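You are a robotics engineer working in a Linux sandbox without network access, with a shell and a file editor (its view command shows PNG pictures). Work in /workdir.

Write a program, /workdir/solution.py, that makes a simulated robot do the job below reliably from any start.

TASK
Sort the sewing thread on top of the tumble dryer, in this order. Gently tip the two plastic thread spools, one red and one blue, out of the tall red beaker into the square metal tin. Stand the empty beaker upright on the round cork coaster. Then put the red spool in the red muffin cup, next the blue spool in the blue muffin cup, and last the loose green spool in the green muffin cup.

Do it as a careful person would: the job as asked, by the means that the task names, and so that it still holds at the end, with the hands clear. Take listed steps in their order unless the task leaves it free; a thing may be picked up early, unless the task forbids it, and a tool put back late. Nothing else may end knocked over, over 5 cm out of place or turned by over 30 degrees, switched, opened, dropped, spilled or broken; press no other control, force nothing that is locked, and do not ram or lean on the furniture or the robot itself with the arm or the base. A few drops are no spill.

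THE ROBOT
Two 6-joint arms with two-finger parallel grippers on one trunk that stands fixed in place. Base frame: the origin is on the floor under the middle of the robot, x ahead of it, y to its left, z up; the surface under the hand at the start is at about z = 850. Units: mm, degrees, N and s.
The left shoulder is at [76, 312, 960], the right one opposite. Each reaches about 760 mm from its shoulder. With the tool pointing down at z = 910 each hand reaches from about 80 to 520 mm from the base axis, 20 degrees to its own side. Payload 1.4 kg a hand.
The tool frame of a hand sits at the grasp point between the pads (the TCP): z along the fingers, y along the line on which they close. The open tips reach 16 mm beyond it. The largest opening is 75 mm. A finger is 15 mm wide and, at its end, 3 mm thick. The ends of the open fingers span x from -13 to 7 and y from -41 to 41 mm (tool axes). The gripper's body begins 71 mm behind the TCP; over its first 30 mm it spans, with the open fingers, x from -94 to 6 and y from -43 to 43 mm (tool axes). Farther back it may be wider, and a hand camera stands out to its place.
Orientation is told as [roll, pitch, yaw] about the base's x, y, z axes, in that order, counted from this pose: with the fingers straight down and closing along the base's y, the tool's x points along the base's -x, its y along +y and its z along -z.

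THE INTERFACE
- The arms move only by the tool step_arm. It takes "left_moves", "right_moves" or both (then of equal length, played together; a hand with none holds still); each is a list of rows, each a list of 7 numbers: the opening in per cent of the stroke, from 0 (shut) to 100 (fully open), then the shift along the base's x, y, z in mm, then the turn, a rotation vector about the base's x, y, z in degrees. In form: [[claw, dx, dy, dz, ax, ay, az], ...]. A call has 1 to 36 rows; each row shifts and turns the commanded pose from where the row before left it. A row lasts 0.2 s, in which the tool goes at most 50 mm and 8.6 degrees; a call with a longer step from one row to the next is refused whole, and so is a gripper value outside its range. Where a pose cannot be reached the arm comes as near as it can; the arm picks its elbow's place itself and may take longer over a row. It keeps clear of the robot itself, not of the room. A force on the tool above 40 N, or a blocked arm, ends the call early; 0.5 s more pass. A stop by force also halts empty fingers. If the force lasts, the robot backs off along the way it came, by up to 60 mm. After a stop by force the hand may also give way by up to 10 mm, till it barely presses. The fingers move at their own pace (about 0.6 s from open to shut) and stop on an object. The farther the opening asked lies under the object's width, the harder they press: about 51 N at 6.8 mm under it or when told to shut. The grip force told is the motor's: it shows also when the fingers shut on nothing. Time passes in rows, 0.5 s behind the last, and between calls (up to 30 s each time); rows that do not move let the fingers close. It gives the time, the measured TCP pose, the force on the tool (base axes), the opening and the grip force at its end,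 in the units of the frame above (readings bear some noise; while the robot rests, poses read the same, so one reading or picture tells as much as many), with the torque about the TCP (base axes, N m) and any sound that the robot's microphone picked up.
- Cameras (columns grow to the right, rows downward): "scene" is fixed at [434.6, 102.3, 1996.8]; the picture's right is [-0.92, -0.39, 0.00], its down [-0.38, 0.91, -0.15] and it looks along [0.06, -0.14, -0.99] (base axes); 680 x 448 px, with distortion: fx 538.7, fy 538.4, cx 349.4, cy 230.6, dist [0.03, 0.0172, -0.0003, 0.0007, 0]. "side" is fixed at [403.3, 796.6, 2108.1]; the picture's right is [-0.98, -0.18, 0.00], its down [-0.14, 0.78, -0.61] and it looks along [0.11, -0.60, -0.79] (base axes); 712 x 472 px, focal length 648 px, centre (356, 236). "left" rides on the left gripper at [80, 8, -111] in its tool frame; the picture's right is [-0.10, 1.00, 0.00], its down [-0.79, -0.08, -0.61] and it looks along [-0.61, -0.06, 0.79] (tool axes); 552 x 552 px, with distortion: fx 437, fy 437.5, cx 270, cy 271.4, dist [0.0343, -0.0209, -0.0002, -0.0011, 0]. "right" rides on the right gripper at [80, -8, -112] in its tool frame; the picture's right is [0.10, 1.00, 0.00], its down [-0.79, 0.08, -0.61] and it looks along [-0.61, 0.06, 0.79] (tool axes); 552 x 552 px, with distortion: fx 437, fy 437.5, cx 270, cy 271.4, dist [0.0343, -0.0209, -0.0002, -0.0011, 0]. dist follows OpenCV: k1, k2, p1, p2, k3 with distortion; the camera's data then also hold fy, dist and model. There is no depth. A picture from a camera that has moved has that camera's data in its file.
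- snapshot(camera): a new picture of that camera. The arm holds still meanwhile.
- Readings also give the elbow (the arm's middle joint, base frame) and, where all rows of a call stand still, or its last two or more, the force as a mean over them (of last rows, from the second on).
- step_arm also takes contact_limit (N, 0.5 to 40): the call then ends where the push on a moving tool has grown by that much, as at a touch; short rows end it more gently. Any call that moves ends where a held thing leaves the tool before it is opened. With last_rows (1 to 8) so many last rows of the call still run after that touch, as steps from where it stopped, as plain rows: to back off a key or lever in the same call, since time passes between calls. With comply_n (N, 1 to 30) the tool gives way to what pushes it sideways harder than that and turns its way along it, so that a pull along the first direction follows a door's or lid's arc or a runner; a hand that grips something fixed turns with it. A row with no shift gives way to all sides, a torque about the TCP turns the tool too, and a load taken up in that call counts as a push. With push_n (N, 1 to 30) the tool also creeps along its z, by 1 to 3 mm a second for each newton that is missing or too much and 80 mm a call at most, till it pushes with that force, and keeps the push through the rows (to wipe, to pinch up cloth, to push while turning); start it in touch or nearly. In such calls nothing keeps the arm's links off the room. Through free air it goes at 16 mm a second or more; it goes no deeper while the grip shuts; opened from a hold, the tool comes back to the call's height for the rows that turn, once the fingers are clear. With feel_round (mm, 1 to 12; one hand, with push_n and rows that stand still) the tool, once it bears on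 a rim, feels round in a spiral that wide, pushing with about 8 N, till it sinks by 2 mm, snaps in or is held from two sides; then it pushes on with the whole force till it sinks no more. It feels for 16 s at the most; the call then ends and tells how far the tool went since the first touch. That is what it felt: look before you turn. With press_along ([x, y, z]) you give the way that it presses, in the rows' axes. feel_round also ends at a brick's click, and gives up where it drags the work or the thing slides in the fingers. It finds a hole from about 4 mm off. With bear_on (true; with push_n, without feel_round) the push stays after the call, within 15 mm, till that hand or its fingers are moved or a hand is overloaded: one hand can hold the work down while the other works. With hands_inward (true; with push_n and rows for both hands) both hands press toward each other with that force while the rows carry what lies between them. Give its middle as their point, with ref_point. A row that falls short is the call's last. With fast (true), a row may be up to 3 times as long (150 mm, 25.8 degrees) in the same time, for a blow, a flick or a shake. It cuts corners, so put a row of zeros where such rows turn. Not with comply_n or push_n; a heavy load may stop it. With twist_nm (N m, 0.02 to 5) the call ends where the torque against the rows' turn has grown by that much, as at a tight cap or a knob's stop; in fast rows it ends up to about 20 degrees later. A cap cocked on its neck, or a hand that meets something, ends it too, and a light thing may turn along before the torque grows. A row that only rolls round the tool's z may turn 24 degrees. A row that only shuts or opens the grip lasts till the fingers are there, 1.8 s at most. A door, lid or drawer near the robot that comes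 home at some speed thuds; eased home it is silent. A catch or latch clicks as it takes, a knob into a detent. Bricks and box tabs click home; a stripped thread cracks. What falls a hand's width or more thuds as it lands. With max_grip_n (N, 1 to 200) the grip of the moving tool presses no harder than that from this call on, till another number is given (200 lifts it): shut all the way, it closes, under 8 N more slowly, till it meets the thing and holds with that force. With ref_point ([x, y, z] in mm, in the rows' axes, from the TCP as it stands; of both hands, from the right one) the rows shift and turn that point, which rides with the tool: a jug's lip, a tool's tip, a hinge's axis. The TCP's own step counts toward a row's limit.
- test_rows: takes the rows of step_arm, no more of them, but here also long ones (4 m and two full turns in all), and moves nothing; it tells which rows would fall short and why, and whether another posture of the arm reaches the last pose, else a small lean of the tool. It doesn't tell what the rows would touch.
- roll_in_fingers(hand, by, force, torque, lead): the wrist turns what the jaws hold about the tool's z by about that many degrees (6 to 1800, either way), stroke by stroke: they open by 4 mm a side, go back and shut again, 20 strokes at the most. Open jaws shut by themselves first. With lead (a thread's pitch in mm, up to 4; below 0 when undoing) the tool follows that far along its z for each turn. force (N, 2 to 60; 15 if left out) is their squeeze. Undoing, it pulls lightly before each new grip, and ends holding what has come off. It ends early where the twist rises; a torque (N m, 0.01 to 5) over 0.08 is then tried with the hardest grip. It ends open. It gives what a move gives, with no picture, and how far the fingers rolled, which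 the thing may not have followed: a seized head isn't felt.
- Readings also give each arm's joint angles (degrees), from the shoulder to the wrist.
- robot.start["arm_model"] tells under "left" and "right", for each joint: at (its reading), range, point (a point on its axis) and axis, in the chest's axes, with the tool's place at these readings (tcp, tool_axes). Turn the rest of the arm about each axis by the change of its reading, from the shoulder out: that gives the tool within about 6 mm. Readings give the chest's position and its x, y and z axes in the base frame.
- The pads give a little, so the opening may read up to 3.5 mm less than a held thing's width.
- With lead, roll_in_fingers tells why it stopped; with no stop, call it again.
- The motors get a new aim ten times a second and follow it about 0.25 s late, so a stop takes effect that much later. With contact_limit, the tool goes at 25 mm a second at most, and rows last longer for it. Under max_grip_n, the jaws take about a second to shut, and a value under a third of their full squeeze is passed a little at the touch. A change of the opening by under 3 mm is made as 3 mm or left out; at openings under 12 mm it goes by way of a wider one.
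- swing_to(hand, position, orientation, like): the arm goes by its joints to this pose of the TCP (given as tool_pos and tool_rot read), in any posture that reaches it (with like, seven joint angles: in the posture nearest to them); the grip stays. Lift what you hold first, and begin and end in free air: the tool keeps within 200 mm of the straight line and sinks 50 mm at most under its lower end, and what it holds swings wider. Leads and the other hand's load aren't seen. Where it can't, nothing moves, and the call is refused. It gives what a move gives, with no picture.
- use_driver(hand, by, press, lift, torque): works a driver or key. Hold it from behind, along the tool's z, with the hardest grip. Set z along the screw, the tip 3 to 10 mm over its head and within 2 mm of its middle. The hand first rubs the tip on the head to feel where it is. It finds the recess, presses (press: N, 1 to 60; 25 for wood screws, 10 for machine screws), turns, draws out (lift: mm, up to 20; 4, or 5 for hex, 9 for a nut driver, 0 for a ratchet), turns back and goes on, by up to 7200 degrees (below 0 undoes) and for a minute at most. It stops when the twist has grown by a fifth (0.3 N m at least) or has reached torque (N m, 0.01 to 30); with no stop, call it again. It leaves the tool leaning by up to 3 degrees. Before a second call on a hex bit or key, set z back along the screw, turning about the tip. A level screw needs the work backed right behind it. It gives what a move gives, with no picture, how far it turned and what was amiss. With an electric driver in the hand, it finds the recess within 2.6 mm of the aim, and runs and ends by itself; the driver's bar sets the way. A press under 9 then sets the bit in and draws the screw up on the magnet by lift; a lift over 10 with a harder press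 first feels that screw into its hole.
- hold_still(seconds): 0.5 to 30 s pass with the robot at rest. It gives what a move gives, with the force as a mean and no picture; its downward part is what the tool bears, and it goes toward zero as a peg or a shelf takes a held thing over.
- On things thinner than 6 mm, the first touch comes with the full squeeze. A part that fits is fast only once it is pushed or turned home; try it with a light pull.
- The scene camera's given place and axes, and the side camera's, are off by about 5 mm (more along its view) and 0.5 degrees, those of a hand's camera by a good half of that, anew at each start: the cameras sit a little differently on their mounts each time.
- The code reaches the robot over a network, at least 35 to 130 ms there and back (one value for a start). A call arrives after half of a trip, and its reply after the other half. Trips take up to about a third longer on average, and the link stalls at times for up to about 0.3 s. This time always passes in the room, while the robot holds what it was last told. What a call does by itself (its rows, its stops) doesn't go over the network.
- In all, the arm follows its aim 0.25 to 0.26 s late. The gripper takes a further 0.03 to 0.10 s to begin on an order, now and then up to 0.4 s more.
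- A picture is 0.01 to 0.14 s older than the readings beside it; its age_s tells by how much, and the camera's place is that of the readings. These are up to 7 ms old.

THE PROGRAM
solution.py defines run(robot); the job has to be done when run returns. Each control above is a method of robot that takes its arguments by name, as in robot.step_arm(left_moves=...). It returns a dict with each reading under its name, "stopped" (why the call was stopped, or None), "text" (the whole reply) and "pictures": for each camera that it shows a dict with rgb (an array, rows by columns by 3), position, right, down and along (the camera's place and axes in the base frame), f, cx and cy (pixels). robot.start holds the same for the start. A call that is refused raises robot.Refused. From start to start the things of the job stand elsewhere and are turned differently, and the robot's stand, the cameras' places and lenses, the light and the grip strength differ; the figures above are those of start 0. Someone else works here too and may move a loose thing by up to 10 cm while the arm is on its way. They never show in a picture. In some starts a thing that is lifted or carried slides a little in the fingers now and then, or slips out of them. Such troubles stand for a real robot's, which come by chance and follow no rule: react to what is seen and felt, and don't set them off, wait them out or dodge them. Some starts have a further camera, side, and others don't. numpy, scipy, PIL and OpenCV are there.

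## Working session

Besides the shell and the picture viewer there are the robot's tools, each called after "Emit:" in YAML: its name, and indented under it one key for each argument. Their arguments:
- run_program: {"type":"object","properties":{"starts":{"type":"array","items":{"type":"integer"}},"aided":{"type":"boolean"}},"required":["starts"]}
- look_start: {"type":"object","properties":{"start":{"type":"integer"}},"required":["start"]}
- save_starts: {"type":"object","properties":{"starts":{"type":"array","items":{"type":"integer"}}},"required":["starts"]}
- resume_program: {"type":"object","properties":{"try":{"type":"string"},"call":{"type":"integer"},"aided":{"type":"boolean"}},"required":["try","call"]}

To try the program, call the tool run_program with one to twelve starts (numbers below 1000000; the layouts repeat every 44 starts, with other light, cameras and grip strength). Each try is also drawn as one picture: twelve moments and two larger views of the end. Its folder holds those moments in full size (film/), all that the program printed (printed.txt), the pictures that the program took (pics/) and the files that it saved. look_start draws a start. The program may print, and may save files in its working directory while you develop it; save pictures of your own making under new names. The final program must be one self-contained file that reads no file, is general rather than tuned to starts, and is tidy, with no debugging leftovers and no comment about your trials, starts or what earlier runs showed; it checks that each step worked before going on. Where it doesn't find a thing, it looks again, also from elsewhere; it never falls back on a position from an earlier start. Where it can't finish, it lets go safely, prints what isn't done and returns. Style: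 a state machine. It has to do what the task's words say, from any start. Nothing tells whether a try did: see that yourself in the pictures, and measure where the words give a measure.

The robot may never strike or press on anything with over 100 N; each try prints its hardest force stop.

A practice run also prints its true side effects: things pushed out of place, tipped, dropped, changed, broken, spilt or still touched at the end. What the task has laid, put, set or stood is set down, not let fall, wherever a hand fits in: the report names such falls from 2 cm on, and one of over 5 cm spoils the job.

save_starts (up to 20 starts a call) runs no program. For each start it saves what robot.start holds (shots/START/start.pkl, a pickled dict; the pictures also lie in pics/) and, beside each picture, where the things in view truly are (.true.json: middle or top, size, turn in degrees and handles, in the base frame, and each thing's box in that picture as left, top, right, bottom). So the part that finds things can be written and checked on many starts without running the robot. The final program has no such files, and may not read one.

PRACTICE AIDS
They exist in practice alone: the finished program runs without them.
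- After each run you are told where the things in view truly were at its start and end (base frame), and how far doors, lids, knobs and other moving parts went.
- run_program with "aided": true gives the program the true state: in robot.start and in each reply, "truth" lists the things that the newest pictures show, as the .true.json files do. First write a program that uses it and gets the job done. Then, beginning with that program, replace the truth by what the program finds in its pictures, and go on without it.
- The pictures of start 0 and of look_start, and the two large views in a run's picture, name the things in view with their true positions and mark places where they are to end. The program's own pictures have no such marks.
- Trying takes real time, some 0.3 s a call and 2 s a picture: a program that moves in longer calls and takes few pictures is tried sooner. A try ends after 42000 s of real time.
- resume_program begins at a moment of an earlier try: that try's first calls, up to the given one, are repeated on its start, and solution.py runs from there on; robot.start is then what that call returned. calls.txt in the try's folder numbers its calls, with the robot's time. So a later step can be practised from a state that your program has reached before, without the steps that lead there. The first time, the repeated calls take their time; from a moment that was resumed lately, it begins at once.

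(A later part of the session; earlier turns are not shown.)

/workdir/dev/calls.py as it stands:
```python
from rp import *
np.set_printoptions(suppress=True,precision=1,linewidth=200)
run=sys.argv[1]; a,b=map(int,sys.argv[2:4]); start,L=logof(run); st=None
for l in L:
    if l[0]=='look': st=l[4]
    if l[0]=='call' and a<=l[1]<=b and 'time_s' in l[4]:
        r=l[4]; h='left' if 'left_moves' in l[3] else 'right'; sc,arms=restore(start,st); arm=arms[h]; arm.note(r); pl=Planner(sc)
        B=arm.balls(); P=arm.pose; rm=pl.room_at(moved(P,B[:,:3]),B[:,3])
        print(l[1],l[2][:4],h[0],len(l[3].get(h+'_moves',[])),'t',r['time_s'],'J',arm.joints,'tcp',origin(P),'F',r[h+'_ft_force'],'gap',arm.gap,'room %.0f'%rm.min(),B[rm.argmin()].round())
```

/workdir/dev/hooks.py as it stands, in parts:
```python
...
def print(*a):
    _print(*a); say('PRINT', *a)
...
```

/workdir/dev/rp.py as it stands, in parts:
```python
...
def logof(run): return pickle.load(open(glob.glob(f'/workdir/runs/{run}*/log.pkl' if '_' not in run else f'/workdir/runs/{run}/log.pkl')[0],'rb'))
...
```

```bash
cd /workdir; sed -n 140,208p src/p6*.py; cat dev/hooks.py dev/mock.py dev/lib.py dev/rp.py dev/align.py dev/ed.py; ls runs
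```

```text
                                          distance * np.array([0.85, 1.0, 1.2, 1.5, 1.9]))
        eye = self.scene.eye(arm.hand)
        turned = aim(bearing(arm.hand, target) + heading, pitch, roll)
        sight = moved(turned, eye[:3, :3].T[2:] - 0.22 * eye[:3, :3].T[1:2])[:, 0]
        cameras = target - unit(sight) * away[:, None]
        poses = shift(cameras - origin(turned @ eye)) @ turned
        steep = np.degrees(np.arcsin(-unit(sight)[:, 2]))
        merit = (0.25 * np.minimum(steep, 55) - 12 * np.abs(np.log(away / distance)) - 0.02 * np.abs(roll)
                 + 0.6 * np.minimum(self.sight_room(cameras, target), 18))
        for earlier in avoid:
            merit -= 20 * ramp(norm(cameras - earlier), 130.0, 30.0)
        return self.moves(arm, poses, merit, arm.balls(), 25.0)

    def beaker_grips(self, arm):
        """Side grips on the beaker's lower half, as level as the camera beneath the hand allows."""
        foot = origin(self.scene.pose(self.scene.beaker))
        heading, pitch, height = grid(np.arange(-45, 46, 5), [22, 24, 26, 29], [52, 56, 60, 64])
        poses = shift(foot + height[:, None] * UP) @ aim(bearing(arm.hand, foot) + heading, pitch)
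        palm = distance_to("beaker", moved(shift(-foot) @ poses, PALM)).min(-1)
        merit = 2 * np.minimum(palm, 5.0) - 0.4 * pitch - 0.25 * height - 0.05 * np.abs(heading)
        return self.moves(arm, poses, merit, hand_balls(STROKE), 3.0, skip=[self.scene.beaker], enough=16.0,
                          gap=STROKE, entries=lambda pose: [np.outer([-62, -30], unit(pose[:3, 2] * [1, 1, k])) for k in (0.5, 1)])

    def beaker_stands(self, arm, foot):
        """Poses that stand the held beaker upright with its foot at a point."""
        ahead = moved(inverse(arm.hold), np.array([[0.0, 0.0, 0.0], [0.0, 0.0, 1.0]]))
        facing = np.degrees(np.arctan2(*(ahead[1] - ahead[0])[1::-1]))
        heading = np.arange(-60.0, 61.0, 5.0)
        poses = shift(foot) @ turn(2, bearing(arm.hand, foot) + heading - facing) @ inverse(arm.hold)
        return self.moves(arm, poses, -0.05 * np.abs(heading), arm.balls(touch=12.0), 0.0, enough=16.0,
                          entries=lambda pose: [[11 * UP]])

    def relief(self, margin):
        """Heights of everything on the top, grown by a margin, in cells of 2 mm."""
        x, y = np.meshgrid(np.arange(0.0, 1200.0, 2.0), np.arange(-700.0, 700.0, 2.0), indexing="ij")
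        heights = np.where(y > self.scene.counter_edge - margin, COUNTER_HEIGHT, 0.0)
        for thing in self.scene.things:
            if thing.located:
                pose = self.scene.pose(thing)
                corners = moved(pose, SKETCH[thing.kind])
                if thing is self.scene.tin:
                    beyond = beyond_tin_wall(moved(inverse(pose), np.stack([x, y, 0 * x], -1)))
                    heights = np.maximum(heights, (beyond < 0) * TIN_WALL)
                    covered = np.abs(beyond + TIN_WALL / 2) < margin + TIN_WALL / 2
                else:
                    covered = np.hypot(x - pose[0, 3], y - pose[1, 3]) < norm(corners[:, :2] - pose[:2, 3]).max() + margin
                heights = np.maximum(heights, covered * (corners[:, 2].max() - TOP))
        return TOP + heights + margin

    def pours(self, arm, tilts):
        """Yields joint paths that roll the held beaker through the tilts over the tin, its lip low."""
        relief, balls, tin = self.relief(7.0), arm.balls(), self.scene.pose(self.scene.tin)
        big = balls[balls[:, 3] > 0]
        points = np.vstack([balls[::2, :3], (big[:, None, :3] + 0.7 * big[:, None, 3:] * CUBE).reshape(-1, 3)])

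        def lowered(turned, lip, spot):
            """Tool poses with the lip over the spot and as low as there is room for, and the lip's height."""
            poses = shift(spot - np.einsum("...ij,...j->...i", turned[..., :3, :3], lip)) @ turned
            placed = moved(poses, points)
            cells = ((placed[..., :2] + [1.0, 701.0]) / 2).astype(int).clip(0, np.array(relief.shape) - 1)
            rise = (relief[cells[..., 0], cells[..., 1]] - placed[..., 2]).max(-1)
            return shift(rise[..., None] * UP) @ poses, rise

        heading, pitch, way = grid(bearing(arm.hand, origin(tin)) + np.arange(-72, 73, 8), np.arange(-5, 41, 5), [-1, 1])
        rolls = np.arange(0.0, 181.0, 2.0)
        reached = np.maximum.accumulate(tilt(aim(0.0, pitch[:, None], way[:, None] * rolls) @ arm.hold), 1)
        rolls = way[:, None] * np.array([np.interp(tilts, row, rolls) for row in reached])
        turned = aim(heading[:, None], pitch[:, None], rolls)[reached[:, -1] > tilts[-1]]
        beaker = turned[:, -1] @ arm.hold


# ---- development hooks ----
import pickle, time, copy, traceback
np.set_printoptions(suppress=True, precision=1, linewidth=200)
LOG = []
LINES = []
def say(*a):
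    LINES.append(' '.join(str(x) for x in a))
    open('dev.txt', 'a').write(LINES[-1] + '\n')
_print = print
def print(*a):
    _print(*a); say('PRINT', *a)
def things_of(T): return T['things'] if isinstance(T, dict) else T or []
class Recorder:
    def __init__(s, robot):
        s.r = robot; s.start = robot.start; s.Refused = robot.Refused; s.n = 0; s.truth = robot.start.get('truth'); s.last = robot.start; s.known = {}
        s.watch(s.truth)
    def watch(s, T):
        for t in things_of(T):
            if not any(k in t['name'] for k in ('spool', 'beaker', 'coaster', 'tin', 'muffin')): continue
            old = s.known.setdefault(t['name'], []); c = np.array(t['centre'])
            if not any(norm(c - o) < 3.5 for o in old):
                old.append(c)
                if s.n: say('      true', t['name'].split()[-1], c.astype(int), 'yaw', t.get('yaw'), 'tilt', t.get('tilt'))
    def __getattr__(s, name):
        def call(**kw):
            if s.n > 1500: raise RuntimeError('too long')
            r = getattr(s.r, name)(**kw); s.n += 1
            if r.get('truth') is not None: s.truth = r['truth']; s.watch(s.truth)
            if 'time_s' in r: s.last = r
            LOG.append(('call', s.n, name, kw, r))
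            snd = [l[:150] for l in r.get('text', '').split('\n') if 'sound' in l.lower() or 'heard' in l.lower()]
            if snd or r.get('stopped'): say('  #%d' % s.n, 'STOP' if r.get('stopped') else '', r.get('stopped') or '', *snd)
            return r
        return call
def state_of(sc, arms):
    return dict(belief=copy.deepcopy(sc.belief.__dict__), things={t.name: dict(t.__dict__) for t in sc.things},
                other=copy.deepcopy({k: getattr(sc, k) for k in ('mounts', 'last_joints', 'mount_known', 'counter_edge')}),
                arms={h: dict(copy.deepcopy({k: v for k, v in a.__dict__.items() if k not in ('robot', 'scene', 'held')}), held=a.held.name if a.held else None) for h, a in arms.items()})
SHORT = lambda t: ''.join(w[0] for w in t.name.split()) if ' ' in t.name else t.name[:3]
_look = Job.look
def look(self, camera):
    st = state_of(self.scene, self.arms); arm = self.arms.get(camera); seen = []
    if arm: pre, hold = arm.pose, arm.hold
    before = {t: self.scene.spot(t).copy() for t in self.scene.things if t.located}
    try: seen = _look(self, camera)
    finally: LOG.append(('look', self.robot.n, camera, st, state_of(self.scene, self.arms), [t.name for t in seen]))
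    def d(t):
        mv = 99 if t not in before else norm(self.scene.spot(t) - before[t])
        return SHORT(t) + ('' if mv < 2.5 else ('+new' if t not in before else '+%.0f' % mv) + str(self.scene.belief[t.name].round().astype(int))) + ('S' if t.kind == 'spool' and t.colour != 'green' and not t.lying else '')
    j = step_between(pre, arm.pose) if arm else np.zeros(6)
    say('  #%d %s:' % (self.robot.n, camera), *map(d, seen), *['MISSING-' + SHORT(t) for t in self.scene.things if t.missing], ('jump %s' % j[:3]) if norm(j[:3]) > 2 else '',
        ('hold %s' % step_between(hold, arm.hold)) if arm and arm.held and arm.hold is not hold else '')
    return seen
Job.look = look
_go = Job.go_in
def go_in(self, arm, m):
    n = self.robot.n; r = _go(self, arm, m); z = m.pose[:3, 2]
    say('  #%d in(%d)' % (self.robot.n, self.robot.n - n), origin(m.pose), 'head %.0f pitch %.0f lean %.0f' % (np.degrees(np.arctan2(z[1], z[0])), tilt(m.pose) - 90, np.degrees(np.arcsin(m.pose[2, 1]))),
        'gap', m.gap and round(m.gap), 'room %.1f merit %.1f' % (m.room, m.merit), 'miss', origin(arm.pose) - origin(m.pose)); return r
Job.go_in = go_in
_close = Arm.close
def close(self, force):
    _close(self, force); say('  #%d close gap %.1f force %s' % (self.robot.n, self.gap, self.robot.last[self.hand + '_finger_force']))
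Arm.close = close
def _wrap(name):
    f = getattr(Job, name)
    def g(self):
        say('== %s #%d t=%s' % (name, self.robot.n, self.robot.last.get('time_s')))
        LOG.append(('state', self.robot.n, name, state_of(self.scene, self.arms), dict(poured=self.poured, sorted=set(self.sorted), tin_offset=self.tin_offset.copy())))
        return f(self)
    setattr(Job, name, g)
for _n in 'draw_tin take_beaker pour check_pour stand_beaker take_spool free_spool put_spool return_tin finish recover give_up'.split(): _wrap(_n)
def run(robot):
    t0 = time.time(); rec = Recorder(robot)
    try:
        job = Job(rec); job.run()
    except Exception:
        say(traceback.format_exc()); _print(LINES[-1][-600:])
    finally:
        say('calls', rec.n, 'robot time', rec.last.get('time_s'), 'real %.0f' % (time.time() - t0), 'cpu %.0f' % time.process_time())
        _print(LINES[-1])
        pickle.dump((robot.start, LOG), open('log.pkl', 'wb'))
from t4 import *
import traceback
class Mock:
    class Refused(Exception): pass
    def __init__(s,n):
        s.start=load(n); T=truth(n); s.rng=np.random.default_rng(n); s.t=0; s.n=0
        s.P={h:read_pose(s.start,h) for h in SIDE}; s.gap={h:75. for h in SIDE}; s.held={}
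        s.X={k.replace('_',' '):shift(*T[k][:2],TOP+(20 if 'spool' in k else 0))@turn(2,T['tin_yaw'] if k=='tin' else 0) for k in T if k not in('dial','tin_yaw')}
        s.tin0=origin(s.X['tin']).copy(); s.incup={}; s.notes=[]
    def reply(s):
        r={'stopped':None}
        for h,P in s.P.items():
            r[h+'_tool_pos']=origin(P); r[h+'_tool_rot']=Rotation.from_matrix(P[:3,:3]*[-1,1,-1]).as_euler('xyz',degrees=True)
            r[h+'_joint angles']=np.insert(solve_joints(h,P)[0],2,0); r[h+'_finger_gap']=s.gap[h]
        return r
    def swing_to(s,**kw): return s.reply()
    def hold_still(s,seconds): s.t+=seconds; return s.reply()
    def step_arm(s,max_grip_n=None,**kw):
        (k,rows),=kw.items(); h=k[:-6]; s.n+=1; s.t+=.2*len(rows)+.6; assert 1<=len(rows)<=36
        for row in rows:
            row=np.array(row); assert norm(row[1:4])<=50 and norm(row[4:])<=8.6 and 0<=row[0]<=100,row
            P0=s.P[h]; P=nudge(row[1:])@P0; P[:3,3]=origin(P0)+row[1:4]; s.P[h]=P
            if h in s.held and row[0]>0:
                n,H=s.held.pop(h)
                if 'spool' in n:
                    c=n.replace('spool','cup'); d=origin(s.X[n])-origin(s.X[c]); s.notes.append('%s d%.0f z%.0f'%(n[0],norm(d[:2]),d[2])); del s.X[n]
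            if h in s.held:
                n,H=s.held[h]; old=origin(s.X[n]).copy(); s.X[n]=P@H
                if n=='tin':
                    for m in('red spool','blue spool'):
                        if m in s.X: s.X[m]=shift((origin(s.X[n])-old)*[1,1,0])@s.X[m]
                if n=='beaker' and tilt(s.X[n])>110 and 'red spool' not in s.X and not s.incup:
                    s.incup={1:1}; B=s.X[n]; lip=moved(B,ring(40,130,36)); lip=lip[lip[:,2].argmin()]; fl=unit(B[:3,2]*[1,1,0]); Ti=inverse(s.X['tin'])
                    s.notes.append('lip %.0f %s flow %.0f'%(lip[2]-850,moved(Ti,lip[None])[0,:2].round(),np.degrees(np.arctan2(fl[1],fl[0]))))
                    for m in('red spool','blue spool'):
                        while 1:
                            p=moved(Ti,(lip+fl*s.rng.uniform(50,170)+s.rng.normal(0,30,3))[None])[0,:2]; y=s.rng.uniform(0,180)
                            if abs(p[0])>75: y=90
                            elif abs(p[1])>75: y=0
                            e=np.abs([np.cos(np.radians(y)),np.sin(np.radians(y))]); lim=96-20*e-13.9*e[::-1]
                            X=s.X['tin']@shift(*np.clip(p,-lim,lim),4.)@turn(2,y)@spool_rest(True)
                            if m=='red spool' or distance_to('spool',moved(inverse(s.X['red spool'])@X,SKIN['spool'])).min()>0 and norm(origin(X)-origin(s.X['red spool']))>28: break
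                        s.X[m]=X
            elif row[0]==0 and max_grip_n:
                d={n:(distance_to(n.split()[-1],moved(inverse(X),origin(P)[None]))[0]) for n,X in s.X.items() if 'cup' not in n}
                n=min(d,key=d.get); s.gap[h]=0
                if d[n]<4:
                    H=inverse(P)@s.X[n]; s.held[h]=(n,seated(H) if 'spool' in n else H); s.gap[h]={'beaker':67,'tin':3}.get(n,39 if abs(H[1,2])>.75 else 24)
            else:
                s.gap[h]=row[0]*.75; tips=moved(P,np.vstack(fingers(s.gap[h]))); dv=(origin(P)-origin(P0))*[1,1,0]
                for m in('red spool','blue spool'):
                    if m in s.X and 1<norm(dv)<5 and abs(row[3])<1.5 and distance_to('spool',moved(inverse(s.X[m]),tips)).min()<0: s.X[m]=shift(dv*.8)@s.X[m]
        return s.reply()
def look(self,camera):
    r=self.robot; r.t+=.1; r.looks=getattr(r,'looks',0)+1; held=[a.held for a in self.arms.values()]; seen=[]
    for t in self.scene.things:
        if t.sought and t not in held and t.name in r.X:
            X=r.X[t.name]; ly=t.kind=='spool' and tilt(X)>45; yaw=np.degrees(np.arctan2(*X[1::-1,2 if ly else 0]))
            self.scene.put(t,[*origin(X)[:2],yaw if ly or t.kind=="tin" else 0],shift(self.scene.floor(origin(X)[None,:2])[0]*UP)@spool_rest(ly) if t.kind=='spool' else None,1.); seen.append(t); t.seen_near=True
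    self.scene.counter_edge=max(self.scene.counter_edge,*(r.X[k][1,3]+50 for k in('beaker','coaster') if k not in [getattr(h,'name',0) for h in held]))
    return seen
Job.look=look; Scene.update=lambda *a:[]; Scene.follow_hand=lambda *a:None; USUAL_TRAIL*=0
SEQ=[]
def _w(name,ab):
    f=getattr(Job,name)
    def g(self): SEQ.append(ab); return f(self)
    setattr(Job,name,g)
for n,ab in dict(draw_tin='D',take_beaker='B',pour='P',stand_beaker='S',take_spool='t',free_spool='F',put_spool='p',return_tin='R',finish='.',recover='!',give_up='X').items(): _w(n,ab)
if __name__=='__main__':
  for n in (map(int,sys.argv[1:])):
    SEQ.clear(); m=Mock(n); t0=time.time(); j=Job(m)
    for t in j.scene.things: t.located=False
    look(j,'scene')
    try: j.run()
    except Exception: print(traceback.format_exc()[-900:])
    print(n,''.join(SEQ),m.notes,'tin %.0f'%norm(origin(m.X['tin'])-m.tin0),'calls',m.n,'looks',m.looks,'t %.0f cpu %.0f'%(m.t,time.time()-t0),flush=True)
from common import *
import time
for f in sorted(glob.glob('/workdir/src/p*.py')): exec(compile(open(f).read(),f,'exec'))
np.set_printoptions(suppress=True,precision=1,linewidth=200)
class FakeArm:
    def __init__(s,r,h): s.joints=read_joints(r,h); s.gap=r[h+'_finger_gap']; s.held=None
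def errs(sc,T,seen=None):
    o=[]; off=np.median([sc.spot(t)-T[t.name.replace(' ','_')][:2] for t in sc.things if t.located and t.name.replace(' ','_') in T],0)
    for t in sc.things:
        k=t.name.replace(' ','_')
        if k not in T:
            if t.located: o.append(f'{k}:FALSE{sc.spot(t)}')
            continue
        if not t.located: o.append(k+':NONE'); continue
        e=norm(sc.spot(t)-T[k][:2]-off); s=f'{e:.0f}'
        if t is sc.tin: s+='/%.0f'%((sc.belief['tin'][2]-T['tin_yaw']+45)%90-45)
        if t.kind=='spool' and t.lying: s+='L'
        o.append((k+':BAD' if e>8 else '')+s+('' if seen is None or t in seen else '-'))
    return ' '.join(o)
def draw(sc,c,pic,sightings=None,label=''):
    im=np.ascontiguousarray((255*(pic.rgb[:,:,::-1]/255)**.7).astype(np.uint8)); view=inverse(sc.camera(c,pic))
    for t in sc.things:
        if t.located:
            P=view@sc.pose(t); X,_=pic.silhouette(t.kind,P)
            for u in pic.pixels(moved(P,X)): cv2.circle(im,tuple(np.clip(u,-9,999).round().astype(int).tolist()),1,(255,0,255),-1)
    for t,s in (sightings or {}).items():
        for u in s[0].pixels: cv2.circle(im,tuple(u.round().astype(int).tolist()),1,(0,255,0),-1)
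        cv2.putText(im,'%.2f'%s[0].support,tuple(s[0].pixels.mean(0).astype(int).tolist()),0,.45,(0,255,255),1)
    cv2.putText(im,label,(4,16),0,.55,(0,255,255),2)
    return cv2.resize(im,(552,552)) if im.shape[0]!=552 else im
def sheet(ims,n=4,f='/workdir/dev/z.png',k=1.0):
    ims=list(ims)
    while len(ims)%n: ims.append(ims[0]*0)
    im=np.vstack([np.hstack(ims[i:i+n]) for i in range(0,len(ims),n)]); cv2.imwrite(f,cv2.resize(im,None,fx=k,fy=k,interpolation=cv2.INTER_AREA))
LAST={}
_ab=Scene.absorb
def _absorb(self,name,picture,sightings): LAST['s']=dict(sightings); return _ab(self,name,picture,sightings)
Scene.absorb=_absorb
from lib import *
import sys,copy
class R: pass
def logof(run): return pickle.load(open(glob.glob(f'/workdir/runs/{run}*/log.pkl' if '_' not in run else f'/workdir/runs/{run}/log.pkl')[0],'rb'))
def restore(start,st):
    r=R(); r.start=start; sc=Scene(start); sc.belief.__dict__.update(copy.deepcopy(st['belief']))
    for t in sc.things: t.__dict__.update(st['things'][t.name])
    sc.__dict__.update(copy.deepcopy(st['other'])); arms={h:Arm(r,sc,h) for h in SIDE}
    for h,a in arms.items():
        a.__dict__.update(copy.deepcopy(st['arms'][h])); a.held=next((t for t in sc.things if t.name==a.held),None)
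    return sc,arms
def relook(start,L,n,pre=None):
    l=next(l for l in L if l[0]=='look' and l[1]==n); rep=next(c for c in L if c[0]=='call' and c[1]==n)[4]
    sc,arms=restore(start,l[3]); pic=Picture(rep['pictures'][l[2]])
    if pre: pre(sc)
    a=arms.get(l[2])
    if a and a.held:
        h=a.hold; ok=sc.review_hold(l[2],pic,a); print('   hold',ok,step_between(h,a.hold))
    seen=sc.update(l[2],pic,arms)
    print(n,l[2],[(t.name,sc.belief[t.name].round().tolist()) if t.kind=='spool' else t.name for t in seen],'odd',[t.name for t in LAST['s'] if t not in seen],'missing',[t.name for t in sc.things if t.missing])
    return sc,arms,pic,l[2]
if __name__=='__main__':
    start,L=logof(sys.argv[1]); ims=[]
    for n in map(int,sys.argv[2:]):
        sc,arms,pic,c=relook(start,L,n); ims.append(draw(sc,c,pic,LAST['s'],str(n)))
    sheet(ims,min(3,len(ims)),k=.85 if len(ims)>2 else 1)
from rp import *
np.set_printoptions(suppress=True,precision=1,linewidth=200)
a,b=grid(np.arange(-18,18.1,1.5),np.arange(-12,12.1,1.5)); zero=np.argmin(a*a+b*b)
for run in sys.argv[1:]:
    start,L=logof(run); calls={c[1]:c for c in L if c[0]=='call'}; tot=0
    for l in L:
        if l[0]=='look' and l[2] in SIDE and l[1]<330:
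            pic=Picture(calls[l[1]][4]['pictures'][l[2]]); sc,arms=restore(start,l[4]); view=inverse(sc.camera(l[2],pic)); tot+=1
            hid=sc.robot_mask(l[2],pic,view,arms); S=np.zeros(len(a))
            for t in sc.things:
                if t.located and t.kind in('cup','coaster','beaker'):
                    S+=pic.match(pic.evidence[t.colour]*~hid,t.kind,turn(0,a)@turn(1,b)@view@sc.pose(t)).clip(0.3)-0.3
            i=S.argmax()
            if S[i]-S[zero]>0.25 and np.hypot(a[i],b[i])>2: print(run,l[1],l[2],'off',a[i],b[i],'gain %.2f/%.2f'%(S[i],S[zero]),sc.last_joints[l[2]],l[5],'prev',calls[l[1]-1][2],len(calls[l[1]-1][3].get(l[2]+'_moves',[])))
    print(run,tot,'looks')
import glob
def sub(part,old,new,count=1):
    f=glob.glob(f'/workdir/src/p{part}*.py')[0]; s=open(f).read()
    assert s.count(old)>=1,(part,old[:60]); assert count!=1 or s.count(old)==1,('many',old[:60])
    open(f,'w').write(s.replace(old,new))
def between(part,a,b,new):
    f=glob.glob(f'/workdir/src/p{part}*.py')[0]; s=open(f).read()
    assert s.count(a)==1,(a,s.count(a)); i=s.index(a); j=s.index(b,i+len(a)) if b else len(s)
    open(f,'w').write(s[:i]+new+s[j:])
004_start3
005_start1
005_start20
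005_start6
006_start1
007_start14
007_start2
007_start21
007_start26
007_start4
008_start10
008_start12
008_start14
008_start2
008_start21
008_start4
008_start5
008_start7
008_start8
008_start9
009_start2
009_start4
010_start1
010_start11
010_start13
010_start16
010_start20
010_start24
010_start34
010_start38
010_start5
010_start6
011_start6
```

```bash
cd /workdir; sed -n 128,140p src/p6*.py; sed -n 1,140p runs/010_start11/dev.txt | cut -c1-170
```

```text
            return move.way[0]
        entry, target = self.scene.tool(arm.hand, move.way[0]), origin(self.scene.pose(thing))
        poses = entry @ shift(0.0, 0.0, np.arange(0.0, -101.0, -20.0))
        joints, possible = self.scene.joints(arm.hand, poses)
        clear = self.room(arm, joints, arm.balls(move.gap)) > min(move.room, 3.0)
        usable = np.cumprod(possible & clear)
        view = self.sight_room(origin(poses @ self.scene.eye(arm.hand)), target).clip(None, 11.0)
        return joints[np.argmax(usable * (view + 20 - 0.3 * np.arange(len(poses))))]

    def viewpoints(self, arm, target, distance, avoid=()):
        """Places from which the hand's camera has a target in the free upper half of its picture."""
        heading, pitch, roll, away = grid(np.arange(-45, 46, 15), np.arange(40, 91, 8), [-35, 0, 35],
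                                          distance * np.array([0.85, 1.0, 1.2, 1.5, 1.9]))
  #5 scene: bea rc bc gc coa tin gs+new[ 445 -308   89]  
  #6 side: bea rc bc gc coa tin gs  
  #7 left: bea coa tin+3[699  20  17] jump [-1.3  8.8  1.7] 
  #8 right: rc+4[ 454 -201    0] bc+3[ 610 -185    0] gs+10[ 454 -299    0] jump [2.8 5.3 5.8] 
== draw_tin #8 t=8.7
  #11 left: rc bc gc tin gs jump [ 1.6 -3.  -3.4] 
  #23 in(12) [599.8  22.1 892. ] head -72 pitch 34 lean 0 gap 30 room 13.0 merit 9.8 miss [-1.5  0.2 -2.9]
  #24 close gap 3.0 force 35.7
      true tin [550  27 875] yaw -162.0 tilt 0
  #30 scene: bea rc bc gc coa tin+3[552  29  18] gs  
  #31 side: bea rc bc gc coa tin gs  
  #32 left: bea rc coa tin jump [-0.5 -1.9  0.5] 
  #33 right: rc bc gc tin gs  
== take_beaker #33 t=45.8
  #35 left: coa tin jump [0.7 0.4 2.2] 
  #37 left: bea coa tin jump [ 0.2 -3.6 -1.7] 
  #39 left: bea tin jump [-1.6  2.1 -1.3] 
  #44 in(5) [656.  236.5 906. ] head 19 pitch 26 lean 0 gap 75 room 6.1 merit -7.8 miss [0.1 0.5 0.6]
      true beaker [658 233 915] yaw -77.0 tilt 0
      true spool [655 245 875] yaw -83.0 tilt 0
      true spool [661 219 877] yaw -83.0 tilt 4
  #45 close gap 70.3 force 29.3
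      true beaker [655 234 932] yaw -77.0 tilt 2
      true spool [651 247 892] yaw -83.0 tilt 2
      true spool [657 220 894] yaw -83.0 tilt 5
  #47 left:  hold [-2.3 -0.6  5.7  0.1  0.  -0.3]
== pour #47 t=64.8
      true beaker [529  82 988] yaw -92.0 tilt 40
      true spool [522 117 965] yaw -100.0 tilt 40
      true spool [522  94 949] yaw -102.0 tilt 44
  #49 left: tin  
      true beaker [562  93 946] yaw 167.0 tilt 95
      true spool [574 130 958] yaw 164.0 tilt 100
      true spool [558 132 938] yaw 163.0 tilt 99
      true beaker [556  98 935] yaw 166.0 tilt 97
      true spool [568 135 948] yaw 163.0 tilt 101
      true spool [551 138 928] yaw 163.0 tilt 101
      true beaker [561  95 943] yaw 166.0 tilt 96
      true spool [572 132 955] yaw 164.0 tilt 101
      true spool [556 134 935] yaw 163.0 tilt 100
      true beaker [587  75 925] yaw 137.0 tilt 119
      true spool [611  99 948] yaw 139.0 tilt 124
      true spool [593 113 937] yaw 139.0 tilt 123
      true beaker [596  64 930] yaw 131.0 tilt 124
      true spool [579   7 868] yaw -129.0 tilt 90
      true spool [540 -10 868] yaw 23.0 tilt 90
      true beaker [595  63 975] yaw 131.0 tilt 124
== check_pour #57 t=92.6
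      true beaker [ 287  301 1057] yaw -121.0 tilt 21
  #59 scene: rc bc gc coa tin rs+new[581   9 149] bs+new[543  -2   0]S gs  
== stand_beaker #59 t=98.8
      true beaker [480 202 928] yaw -108.0 tilt 0
  #61 left: coa tin  
      true beaker [481 201 932] yaw -108.0 tilt 1
      true beaker [481 204 921] yaw -108.0 tilt 1
  #65 in(4) [478.9 206.3 912.7] head -13 pitch 26 lean 0 gap None room 12.0 merit 14.0 miss [-0.3  0.6  1.4]
  #69 left: bea tin  
  #71 left: bea rc coa tin rs  
== take_spool #71 t=116.0
  #73 right: bea bs+13[550  10 114] rs+26[592  30 142] jump [-4.4  1.5  4.6] 
== free_spool #73 t=119.4
  #75 right: bs+5[551  14 115] rs+8[599  32 145] jump [-2.9  2.9 -2.2] 
      true spool [582  10 868] yaw -128.0 tilt 90
  #81 in(6) [543.6  13.1 886.6] head 70 pitch 46 lean 0 gap 38 room 0.0 merit 14.0 miss [3.5 2.5 8.7]
      true spool [524 -17 868] yaw 21.0 tilt 90
== take_spool #83 t=137.3
  #85 right: bs+29[519 -17 113] rs+34[573  10 136] jump [0.2 2.6 3.8] 
  #87 right: rs+59[614  52 138] MISSING-bs  
      true spool [570   0 868] yaw -133.0 tilt 90
      true spool [566  -4 868] yaw -133.0 tilt 90
  #93 right: MISSING-bs  
  #94 scene: bea gc coa tin MISSING-bs  
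  #95 side: bea rc bc gc coa tin gs MISSING-bs  
  #102 in(7) [608.6  50.6 876.9] head 39 pitch 41 lean -10 gap 54 room 3.7 merit 0.3 miss [ 3.  -1.  23.7]
PRINT Setback: something is in the way of the grip on the red spool
== recover #102 t=160.1
  #110 scene: bea rc bc gc coa tin bs gs rs+72[568  -4 127]  
  #111 side: bea rc bc gc tin rs bs gs  
  #112 left: bea rc coa tin  
  #113 right: bea rc bc gc tin gs  
== take_spool #113 t=171.4
  #115 right: tin rs+3[569   0 137] bs+8[526 -13 111] jump [ 1.9 -4.8  1.8] 
  #120 right: bs+30[544  11 119]  
  #121 scene: bea coa tin rs+24[568  -2 124] bs+30[522 -10   0]S  
  #124 right: rs+22[588   7 140] bs+19[541  -6 105]  
  #126 right: rs bs+3[541  -9 108] jump [ 0.2 -0.1 -5.2] 
  #134 in(8) [583.1   5.9 879.3] head -4 pitch 51 lean 20 gap 36 room 1.7 merit 0.5 miss [16.9 15.5 30.2]
PRINT Setback: something is in the way of the grip on the red spool
== recover #134 t=201.8
      true spool [557 -15 868] yaw 46.0 tilt 90
      true spool [519 -19 868] yaw 20.0 tilt 90
  #142 scene: bea rc bc gc coa tin rs+34[557 -10   0]S bs gs  
  #143 side: bea rc bc gc tin rs+3[558 -12 138] bs+20[523 -16   0]S gs  
  #144 left: bea rc coa tin  
  #145 right: bea rc bc gc tin gs jump [0.3 1.3 3. ] 
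== take_spool #145 t=213.0
  #147 right: bea bs+19[529   2 114] rs+24[569   9 142]  
== free_spool #147 t=217.0
  #150 right: bs rs+8[577   5 141] jump [-1.2  0.1 -1.9] 
  #162 in(12) [539.7  12.  884.5] head 58 pitch 54 lean 0 gap 0.0 room 0.0 merit 14.0 miss [1.7 1.2 6.7]
      true spool [508 -23 868] yaw 26.0 tilt 90
== take_spool #164 t=242.2
  #166 right: tin bs+13[512 -16 117] rs+19[561  -6 143] jump [0.8 0.4 2.1] 
  #172 right: rs+26[587  -5 133] bc+32[ 645 -193    0] bs+22[534 -17 111] jump [ 0.3 -0.2 -3.4] 
  #178 right: bc rs+4[583  -6 138] bs+3[531 -18 115] gc+27[ 691 -284    0]  
      true spool [515 -23 868] yaw 13.0 tilt 90
      true spool [561 -11 868] yaw 50.0 tilt 90
  #191 in(12) [578.2  -6.7 879.3] head -15 pitch 51 lean 20 gap 36 room 3.5 merit 0.5 miss [ 0.9 -0.1  5.6]
PRINT Setback: something is in the way of the grip on the red spool
== recover #191 t=280.5
  #199 scene: bea rc bc+22[ 623 -188    0] gc+22[ 671 -276    0] coa tin rs+3[580  -6 137] bs+4[528 -17 114] gs  
  #200 side: bea rc bc+4[ 619 -187    0] gc tin rs bs gs  
  #201 left: bea rc coa tin  
  #202 right: bea rc bc gc tin gs jump [1.4 1.5 2. ] 
== take_spool #202 t=291.2
  #204 right: tin rs+14[565  -6 145] bs+10[518 -20 103] jump [0.9 0.7 3.2] 
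  #206 right: bs+14[531 -14  99] rs+17[581  -1 136] jump [ 0.4  1.5 -6.4] 
  #209 right: rs+11[592  -4 141]  
  #214 right: bs rs+12[580  -2 143] bc+10[ 623 -180    0] jump [ 0.1 -0.4 -3.8] 
  #220 right: bc+5[ 621 -184    0] gc+3[ 672 -274    0] rs+3[577  -3 141] bs jump [-0.4 -2.  -1.2] 
      true tin [556  28 875] yaw -161.0 tilt 0
      true spool [569  -9 868] yaw 53.0 tilt 90
      true spool [522 -22 868] yaw 14.0 tilt 90
  #227 in(7) [572.5  -3.9 879.3] head -12 pitch 51 lean 20 gap 36 room 3.3 merit 2.3 miss [ 6.3  1.3 21.3]
PRINT Setback: something is in the way of the grip on the red spool
== recover #227 t=325.9
      true spool [567 -12 868] yaw 53.0 tilt 90
  #235 scene: bea rc bc+4[ 617 -185    0] gc+3[ 669 -275    0] coa tin+3[556  29  18] rs bs gs  
  #236 side: bea rc bc gc tin rs bs gs  
  #237 left: bea rc coa tin  
  #238 right: bea rc bc gc tin+3[561  30  18] gs jump [-0.1  3.1  3.3] 
== take_spool #238 t=336.7
  #240 right: tin+4[563  34  18] rs bs+5[526 -20 104] jump [-0.  -3.4 -0.1] 
  #244 right: bs+3[528 -18 104] rs+4[581  -7 140] jump [ 0.3 -0.9 -2.8] 
      true spool [560 -29 868] yaw 62.0 tilt 90
      true spool [572  -5 868] yaw 64.0 tilt 90
      true spool [513 -26 868] yaw 12.0 tilt 90
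      true spool [575   0 868] yaw -116.0 tilt 90
  #256 in(12) [572.4  -1.6 871.9] head -16 pitch 42 lean 0 gap 46 room 2.4 merit 2.6 miss [-0.7 -0.2  4. ]
  #257 close gap 23.7 force 8.9
```

```bash
cd /workdir/dev; python3 rp.py 010_start11 73 85 87 120 124 172; python3 calls.py 010_start11 70 90
```

```text
73 right ['beaker', ('blue spool', [550.0, 10.0, 114.0]), ('red spool', [592.0, 30.0, 142.0])] odd ['tin'] missing []
85 right [('blue spool', [519.0, -17.0, 113.0]), ('red spool', [573.0, 10.0, 136.0])] odd [] missing []
87 right [('red spool', [614.0, 52.0, 138.0])] odd [] missing ['blue spool']
120 right [('blue spool', [544.0, 11.0, 119.0])] odd ['tin', 'red spool'] missing []
124 right [('red spool', [588.0, 7.0, 140.0]), ('blue spool', [541.0, -6.0, 105.0])] odd ['tin'] missing []
172 right [('red spool', [587.0, -5.0, 133.0]), 'blue cup', ('blue spool', [534.0, -17.0, 111.0])] odd [] missing []
70 step l 11 t 116.0 J [ -3.1 -19.1 105.2  72.9  79.4 -26.2] tcp [ 286.5  305.  1046.9] F [-2.2, -2.6, -4.0] gap 75.1 room 30 [  7.  38. -70.   0.]
72 step r 13 t 119.4 J [ 27.3  37.6  65.6  48.1  81.  -55.3] tcp [533.7 -60.6 955.2] F [-6.5, -3.3, -1.4] gap 75.1 room 30 [  7.  38. -70.   0.]
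74 step r 6 t 124.1 J [ 27.   48.   58.   41.7  63.  -39.5] tcp [535.1   8.6 927.2] F [-8.4, -2.2, -0.1] gap 38.1 room 29 [  7. -19.  16.   0.]
76 step r 3 t 125.7 J [ 26.6  49.4  55.8  43.5  62.5 -40.1] tcp [534.7   9.4 922.9] F [-7.3, -2.4, -1.6] gap 38.1 room 25 [  7. -19.  16.   0.]
77 step r 3 t 126.8 J [ 26.6  49.9  54.1  44.5  62.8 -40.2] tcp [537.3   9.7 926.2] F [-4.7, -1.7, -2.1] gap 38.1 room 28 [  7. -19.  16.   0.]
78 step r 6 t 128.6 J [ 26.6  52.5  54.9  41.1  62.6 -40.2] tcp [543.6  13.3 902.5] F [-0.1, -0.2, 3.1] gap 38.1 room 7 [  7. -19.  16.   0.]
79 step r 3 t 129.7 J [ 26.5  52.3  55.3  40.9  62.7 -40.2] tcp [543.8  12.7 902.1] F [0.3, -0.3, 1.3] gap 38.1 room 7 [  7. -19.  16.   0.]
80 step r 5 t 131.2 J [ 26.5  52.3  57.5  37.1  62.2 -40.4] tcp [547.5  16.  895.6] F [1.9, -0.1, 4.1] gap 38.1 room 2 [ 7. 19. 16.  0.]
81 step r 4 t 132.6 J [ 26.4  52.1  58.   36.7  62.1 -39.9] tcp [547.1  15.6 895.3] F [2.2, 0.6, 4.0] gap 38.1 room 2 [ 7. 19. 16.  0.]
82 step r 11 t 135.3 J [ 26.7  45.4  71.8  30.3  62.3 -40.3] tcp [521.4   4.4 886.1] F [8.5, 2.8, 0.2] gap 38.1 room 0 [  0. -22.  16.   0.]
83 step r 7 t 137.3 J [ 26.8  44.1  68.2  36.4  62.6 -40. ] tcp [516.5   2.6 909. ] F [-0.9, -0.6, -3.0] gap 38.1 room 15 [  7. -22.  16.   0.]
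84 step r 7 t 139.3 J [ 30.3  58.8  31.7  57.8  82.1 -54.5] tcp [574.3   0.7 947.8] F [2.3, 1.1, 3.0] gap 75.1 room 30 [  7.  38. -70.   0.]
86 step r 8 t 142.0 J [ 29.   65.1  24.1  61.7  81.1 -20.7] tcp [560.5   7.7 922.8] F [2.7, 1.9, 1.6] gap 54.0 room 24 [  7. -27.  16.   0.]
88 step r 5 t 143.9 J [ 31.4  57.1  43.8  31.1  85.2 -24.6] tcp [604.5  48.6 945.4] F [-4.9, -3.3, -1.4] gap 54.0 room 30 [  7.  27. -70.   0.]
89 step r 5 t 145.4 J [ 31.6  59.2  42.8  34.5  85.6 -24.3] tcp [596.1  45.  920.3] F [-11.1, -7.6, -2.5] gap 54.0 room 21 [  87.    9. -118.   16.]
90 step r 4 t 146.8 J [ 31.7  60.4  39.3  34.2  85.4 -24.5] tcp [604.3  51.9 932.6] F [1.6, 0.4, 0.5] gap 54.0 room 29 [  7. -30.  16.   0.]
```

View /workdir/dev/z.png

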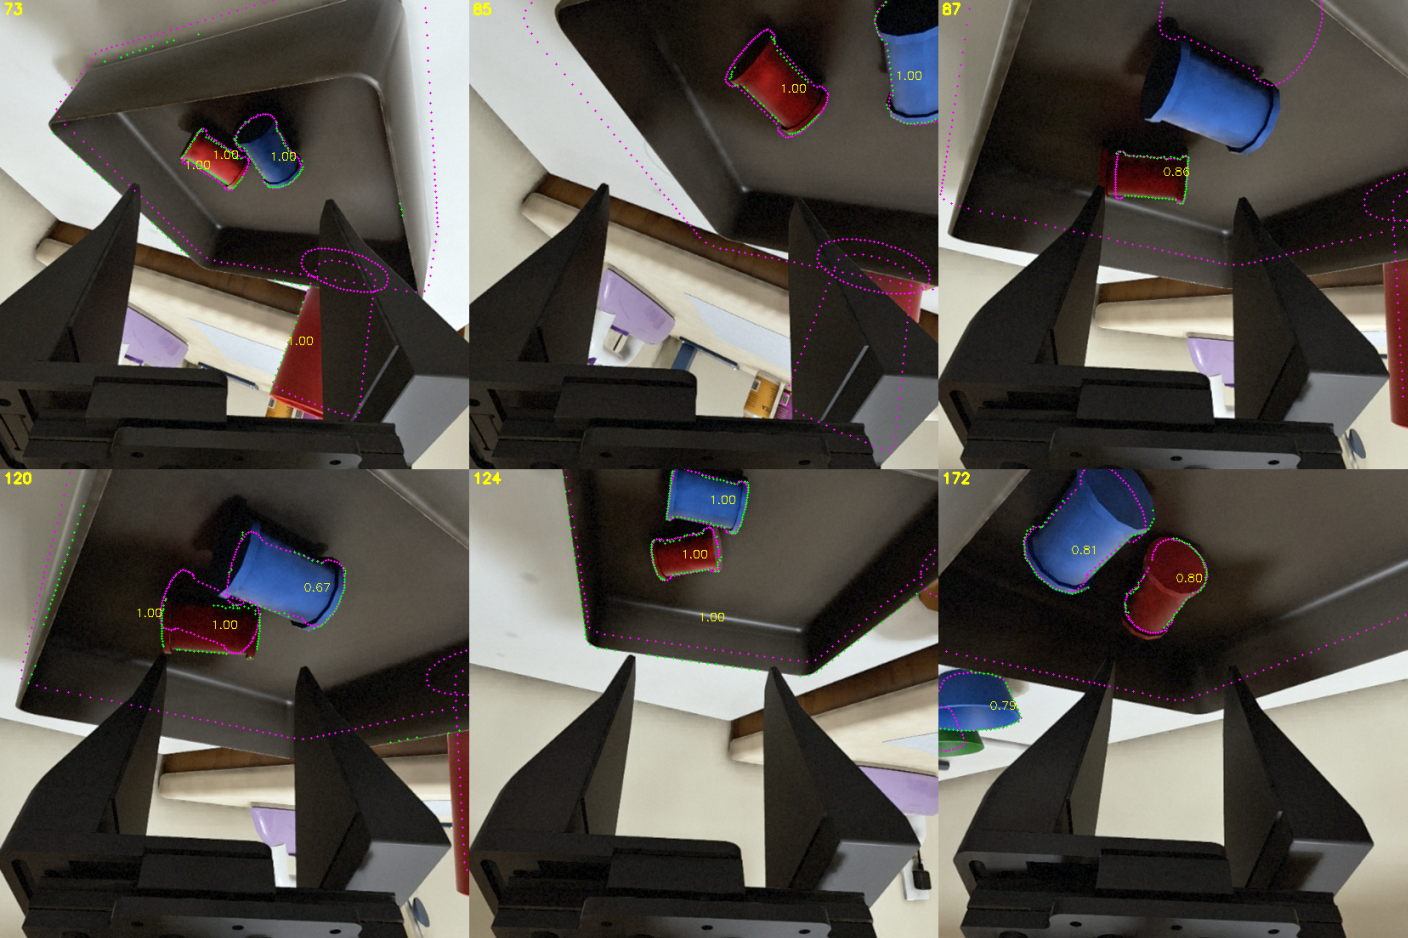

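```bash
cd /workdir/dev; cat cal4.py vreg.py; python3 - <<'E'
from rp import *
start,L=logof('010_start11')
c=[c for c in L if c[0]=='call' and c[1]==73][0][4]
print(c.keys()); 
for t in (c['truth']['things'] if isinstance(c['truth'],dict) else c['truth']): print(t)
print({k:v for k,v in c['pictures']['right'].items() if k!='rgb'})
E
```

```text
from cal2 import *
D,data=pickle.load(open('cal3.pkl','rb'))
def torques(h,q):
    # gravity moment about each joint, arbitrary unit (kg*m)
    def U(q):
        sh,el,fo,wr,tc=arm_frames(h,q)
        return 1.2*(origin(sh)[2]+origin(el)[2])/2+.9*(origin(el)[2]+origin(fo)[2])/2+.45*origin(wr)[2]+.9*moved(tc,np.array([[-44,0,-110.]]))[0,2]
    return np.array([(U(q+np.eye(6)[i]*.01)-U(q))/np.radians(.01) for i in range(6)])/1000
for d in data:
    x,meas,med,cov,C0=d['r']; h=d['h']; d['Tr']=campose(d['p'])@inverse(MOUNT[h]); d['Ct']=C0@nudge(x)
    d['q']=np.delete(d['last'][4][h+'_joint angles'],2); d['tau']=torques(h,d['q']); d['trail']=d['q']-d['last'][3]
    d['W']=np.linalg.cholesky(np.linalg.inv(cov*1+np.diag([.5,.5,.5,.1,.1,.1])**2)).T
def tw(T): return np.r_[T[:3,3],Rotation.from_matrix(T[:3,:3]).as_rotvec(degrees=True)]
for name,use in(('off',[0]),('off+base',[0,1]),('off+tool',[0,4]),('off+base+tool',[0,1,4]),('off+base+flex',[0,1,2]),('off+base+trail',[0,1,3]),('all',[0,1,2,3,4,5])):
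  print('==',name)
  for s in(1,20,6):
    for h in SIDE:
        G=[d for d in data if d['s']==s and d['h']==h and d['r'][2]<.6 and len(d['r'][1])>=3]
        def err(z,d):
            z=z.reshape(6,6)*np.isin(np.arange(6),use)[:,None]
            dq=z[0]+z[2]*d['tau']+z[3]*np.tanh(d['trail']/.15)+z[5]*np.tanh(d['tau']/.03)
            T=shift(z[1,:3])@tool_pose(h,d['q']+dq)@nudge(z[4])@inverse(tool_pose(h,d['q']))@d['Tr']
            return T
        def res(z): return np.concatenate([d['W']@tw(inverse(d['Ct'])@err(z,d)@MOUNT[h]@nudge(d['dm'])) for d in G]+[z/np.repeat([3,10,3,1,3,1],6)])
        z=least_squares(res,np.zeros(36),loss='soft_l1',max_nfev=8).x
        E=np.array([step_between(err(z,d),d['Ct']@inverse(MOUNT[h]@nudge(d['dm']))) for d in G])
        print(s,h[0],len(G),'rms',np.sqrt((E**2).mean(0)).round(2),' '.join(str(z.reshape(6,6)[i].round(1)) for i in use))
"""Replay hand-camera looks with spools forgotten; compare with truth."""
from rp import *
import os,multiprocessing as mp
def th(r):
    T=r.get('truth'); return (T['things'] if isinstance(T,dict) else T) or []
def cases():
    C=[]
    for f in sorted(glob.glob('/workdir/runs/0*/log.pkl')):
        run=f.split('/')[-2]; cf=f'/workdir/dev/cache/{run}.pkl'
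        if not os.path.exists(cf):
            D=pickle.load(open(f,'rb')); out=[]
            if len(D)==2 and run>='007':
                start,L=D; rep={l[1]:l[4] for l in L if l[0]=='call'}; last=None
                for l in L:
                    if l[0]!='look' or len(out)>=14: continue
                    st=l[3]; r=rep[l[1]]; sp=[t for t in th(r) if 'spool' in t['name'] and t['centre'][2]<880]
                    if not st['things']['red spool']['sought'] and not st['things']['blue spool']['sought'] or not sp: continue
                    key=(l[2],tuple(np.round(np.array(r['pictures'][l[2]]['position'])/15)),tuple(np.round(np.ravel([t['centre'] for t in sp])/5)))
                    if key in [o[-1] for o in out]: continue
                    out.append((run,l[1],l[2],st,r['pictures'][l[2]],th(r),key))
                out=(start,out)
            os.makedirs('/workdir/dev/cache',exist_ok=True); pickle.dump(out,open(cf,'wb'))
        C.append(cf)
    return C
def one(cf):
    D=pickle.load(open(cf,'rb')); res=[]
    if not D: return res
    start,out=D
    for run,n,c,st,shot,T,_ in out:
        sc,arms=restore(start,st); pic=Picture(shot)
        if not sc.tin.located: continue
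        for t in sc.things: t.seen_near=False
        S=[t for t in sc.spools.values() if t.sought and t not in [a.held for a in arms.values()]]
        for t in S: sc.lose(t,sc.spot(t) if t.located else sc.spot(sc.tin))
        sc.update(c,pic,arms)
        tt=[t for t in T if 'tin' in t['name'].split()]; off=sc.spot(sc.tin)-tt[0]['centre'][:2] if tt else 0
        for t in T:
            if 'spool' not in t['name'] or t['centre'][2]>880: continue
            if any('muffin' in u['name'] and norm(np.subtract(u['centre'],t['centre'])[:2])<25 for u in T): continue
            P=moved(inverse(sc.camera(c,pic)),np.r_[off+np.array(t['centre'][:2]),t['centre'][2]]+np.vstack([ring(9,0,8),ring(5,6,4)]))
            if max((sample(pic.evidence[k],pic.pixels(P)[:,None])[:,0]*in_front(P)>.4).mean() for k in COLOURS)<.55: continue
            best=min([s for s in S if s.located],key=lambda s:norm(sc.spot(s)-off-t['centre'][:2]),default=None)
            e=norm(sc.spot(best)-off-t['centre'][:2]) if best else 99
            res.append((run,n,c,'miss' if e>22 else 'pose' if best.lying!=(abs(t['tilt']-90)<40) or e>9 else 'ok',tuple(t['centre'][:2])))
        for s in S:
            if s.located and min(norm(sc.spot(s)-off-t['centre'][:2]) for t in T if 'spool' in t['name'])>22: res.append((run,n,c,'FALSE',s.name))
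    return res
if __name__=='__main__':
    R_=sum(mp.Pool(2).map(one,cases(),1),[])
    for k in ('right','left','scene','side'): print(k,dict(Counter(r[3] for r in R_ if r[2]==k)))
    print([(r[0][1:3]+r[0][9:],r[1],r[3][0]) for r in R_ if r[3]=='FALSE' or r[2]=='right' and r[3]!='ok'])
dict_keys(['stopped', 'text', 'taken', 'truth', 'pictures'])
{'name': 'plastic beaker', 'centre': [479.0, 203.0, 920.0], 'size': [80.0, 76.0, 130.0], 'yaw': -102.0, 'tilt': 0, 'foot_top_z': [855.0, 985.0]}
{'name': 'square cake tin', 'centre': [550.0, 27.0, 875.0], 'size': [200.0, 200.0, 50.0], 'yaw': -162.0, 'tilt': 0, 'foot_top_z': [850.0, 900.0]}
{'name': 'coaster', 'centre': [482.0, 203.0, 852.0], 'size': [90.0, 90.0, 5.0], 'yaw': -135.0, 'tilt': 0, 'foot_top_z': [850.0, 855.0]}
{'name': 'thread spool', 'centre': [579.0, 7.0, 868.0], 'size': [28.0, 28.0, 40.0], 'yaw': -129.0, 'tilt': 90, 'foot_top_z': [852.0, 884.0]}
{'name': 'silicone muffin cup', 'centre': [452.0, -205.0, 866.0], 'size': [66.0, 63.0, 31.0], 'yaw': 58.0, 'tilt': 0, 'foot_top_z': [850.0, 881.0]}
{'name': 'thread spool', 'centre': [540.0, -10.0, 868.0], 'size': [28.0, 28.0, 40.0], 'yaw': 23.0, 'tilt': 90, 'foot_top_z': [848.0, 888.0]}
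{'name': 'silicone muffin cup', 'centre': [611.0, -190.0, 866.0], 'size': [66.0, 63.0, 31.0], 'yaw': 0.0, 'tilt': 0, 'foot_top_z': [850.0, 881.0]}
{'name': 'thread spool', 'centre': [450.0, -305.0, 870.0], 'size': [28.0, 28.0, 40.0], 'yaw': -176.0, 'tilt': 0, 'foot_top_z': [850.0, 890.0]}
{'name': 'silicone muffin cup', 'centre': [663.0, -279.0, 866.0], 'size': [66.0, 63.0, 31.0], 'yaw': 45.0, 'tilt': 0, 'foot_top_z': [850.0, 881.0]}
{'name': 'tumble dryer program dial', 'centre': [336.0, -15.0, 776.0], 'handles': [[334.0, -15.0, 776.0]], 'moves': 'turns', 'axis': [1.0, 0.0, 0.0], 'pivot': [346.0, -15.0, 776.0], 'now': -0.0, 'shut_open': [0.0, 315.0]}
{'name': 'tumble dryer water tank', 'centre': [418.0, 168.0, 768.0], 'handles': [[322.0, 170.0, 751.0]], 'moves': 'slides', 'axis': [-1.0, 0.0, 0.0], 'now': 0.0, 'shut_open': [0.0, 200.0]}
{'name': 'linen napkin', 'centre': [521.0, 521.0, 914.0], 'corners': [[672.0, 687.0, 917.0], [349.0, 667.0, 915.0], [363.0, 344.0, 916.0], [686.0, 365.0, 915.0]], 'top_z': 917.0, 'own_corners': [[363.0, 344.0, 916.0], [686.0, 365.0, 915.0], [672.0, 687.0, 917.0], [349.0, 667.0, 915.0]], 'lies_open': 1.0}
{'name': 'laundry cabinet right drawer', 'centre': [504.0, 547.0, 778.0], 'handles': [[289.0, 547.0, 796.0]], 'moves': 'slides', 'axis': [-1.0, 0.0, 0.0], 'now': 0.0, 'shut_open': [0.0, 370.0]}
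{'name': 'washing machine soap drawer', 'centre': [447.0, -454.0, 770.0], 'handles': [[342.0, -450.0, 751.0]], 'moves': 'slides', 'axis': [-1.0, 0.0, 0.0], 'now': 0.0, 'shut_open': [0.0, 200.0]}
{'position': array([ 502. , -180.9, 1013. ]), 'right': array([-0.9,  0.1, -0.4]), 'down': array([-0.3,  0.5,  0.8]), 'along': array([ 0.2,  0.9, -0.5]), 'f': 437.0, 'cx': 270.0, 'cy': 271.4, 'fy': 437.5, 'dist': array([ 0., -0., -0., -0.,  0.]), 'model': 'radial', 'age_s': 0.118}
```

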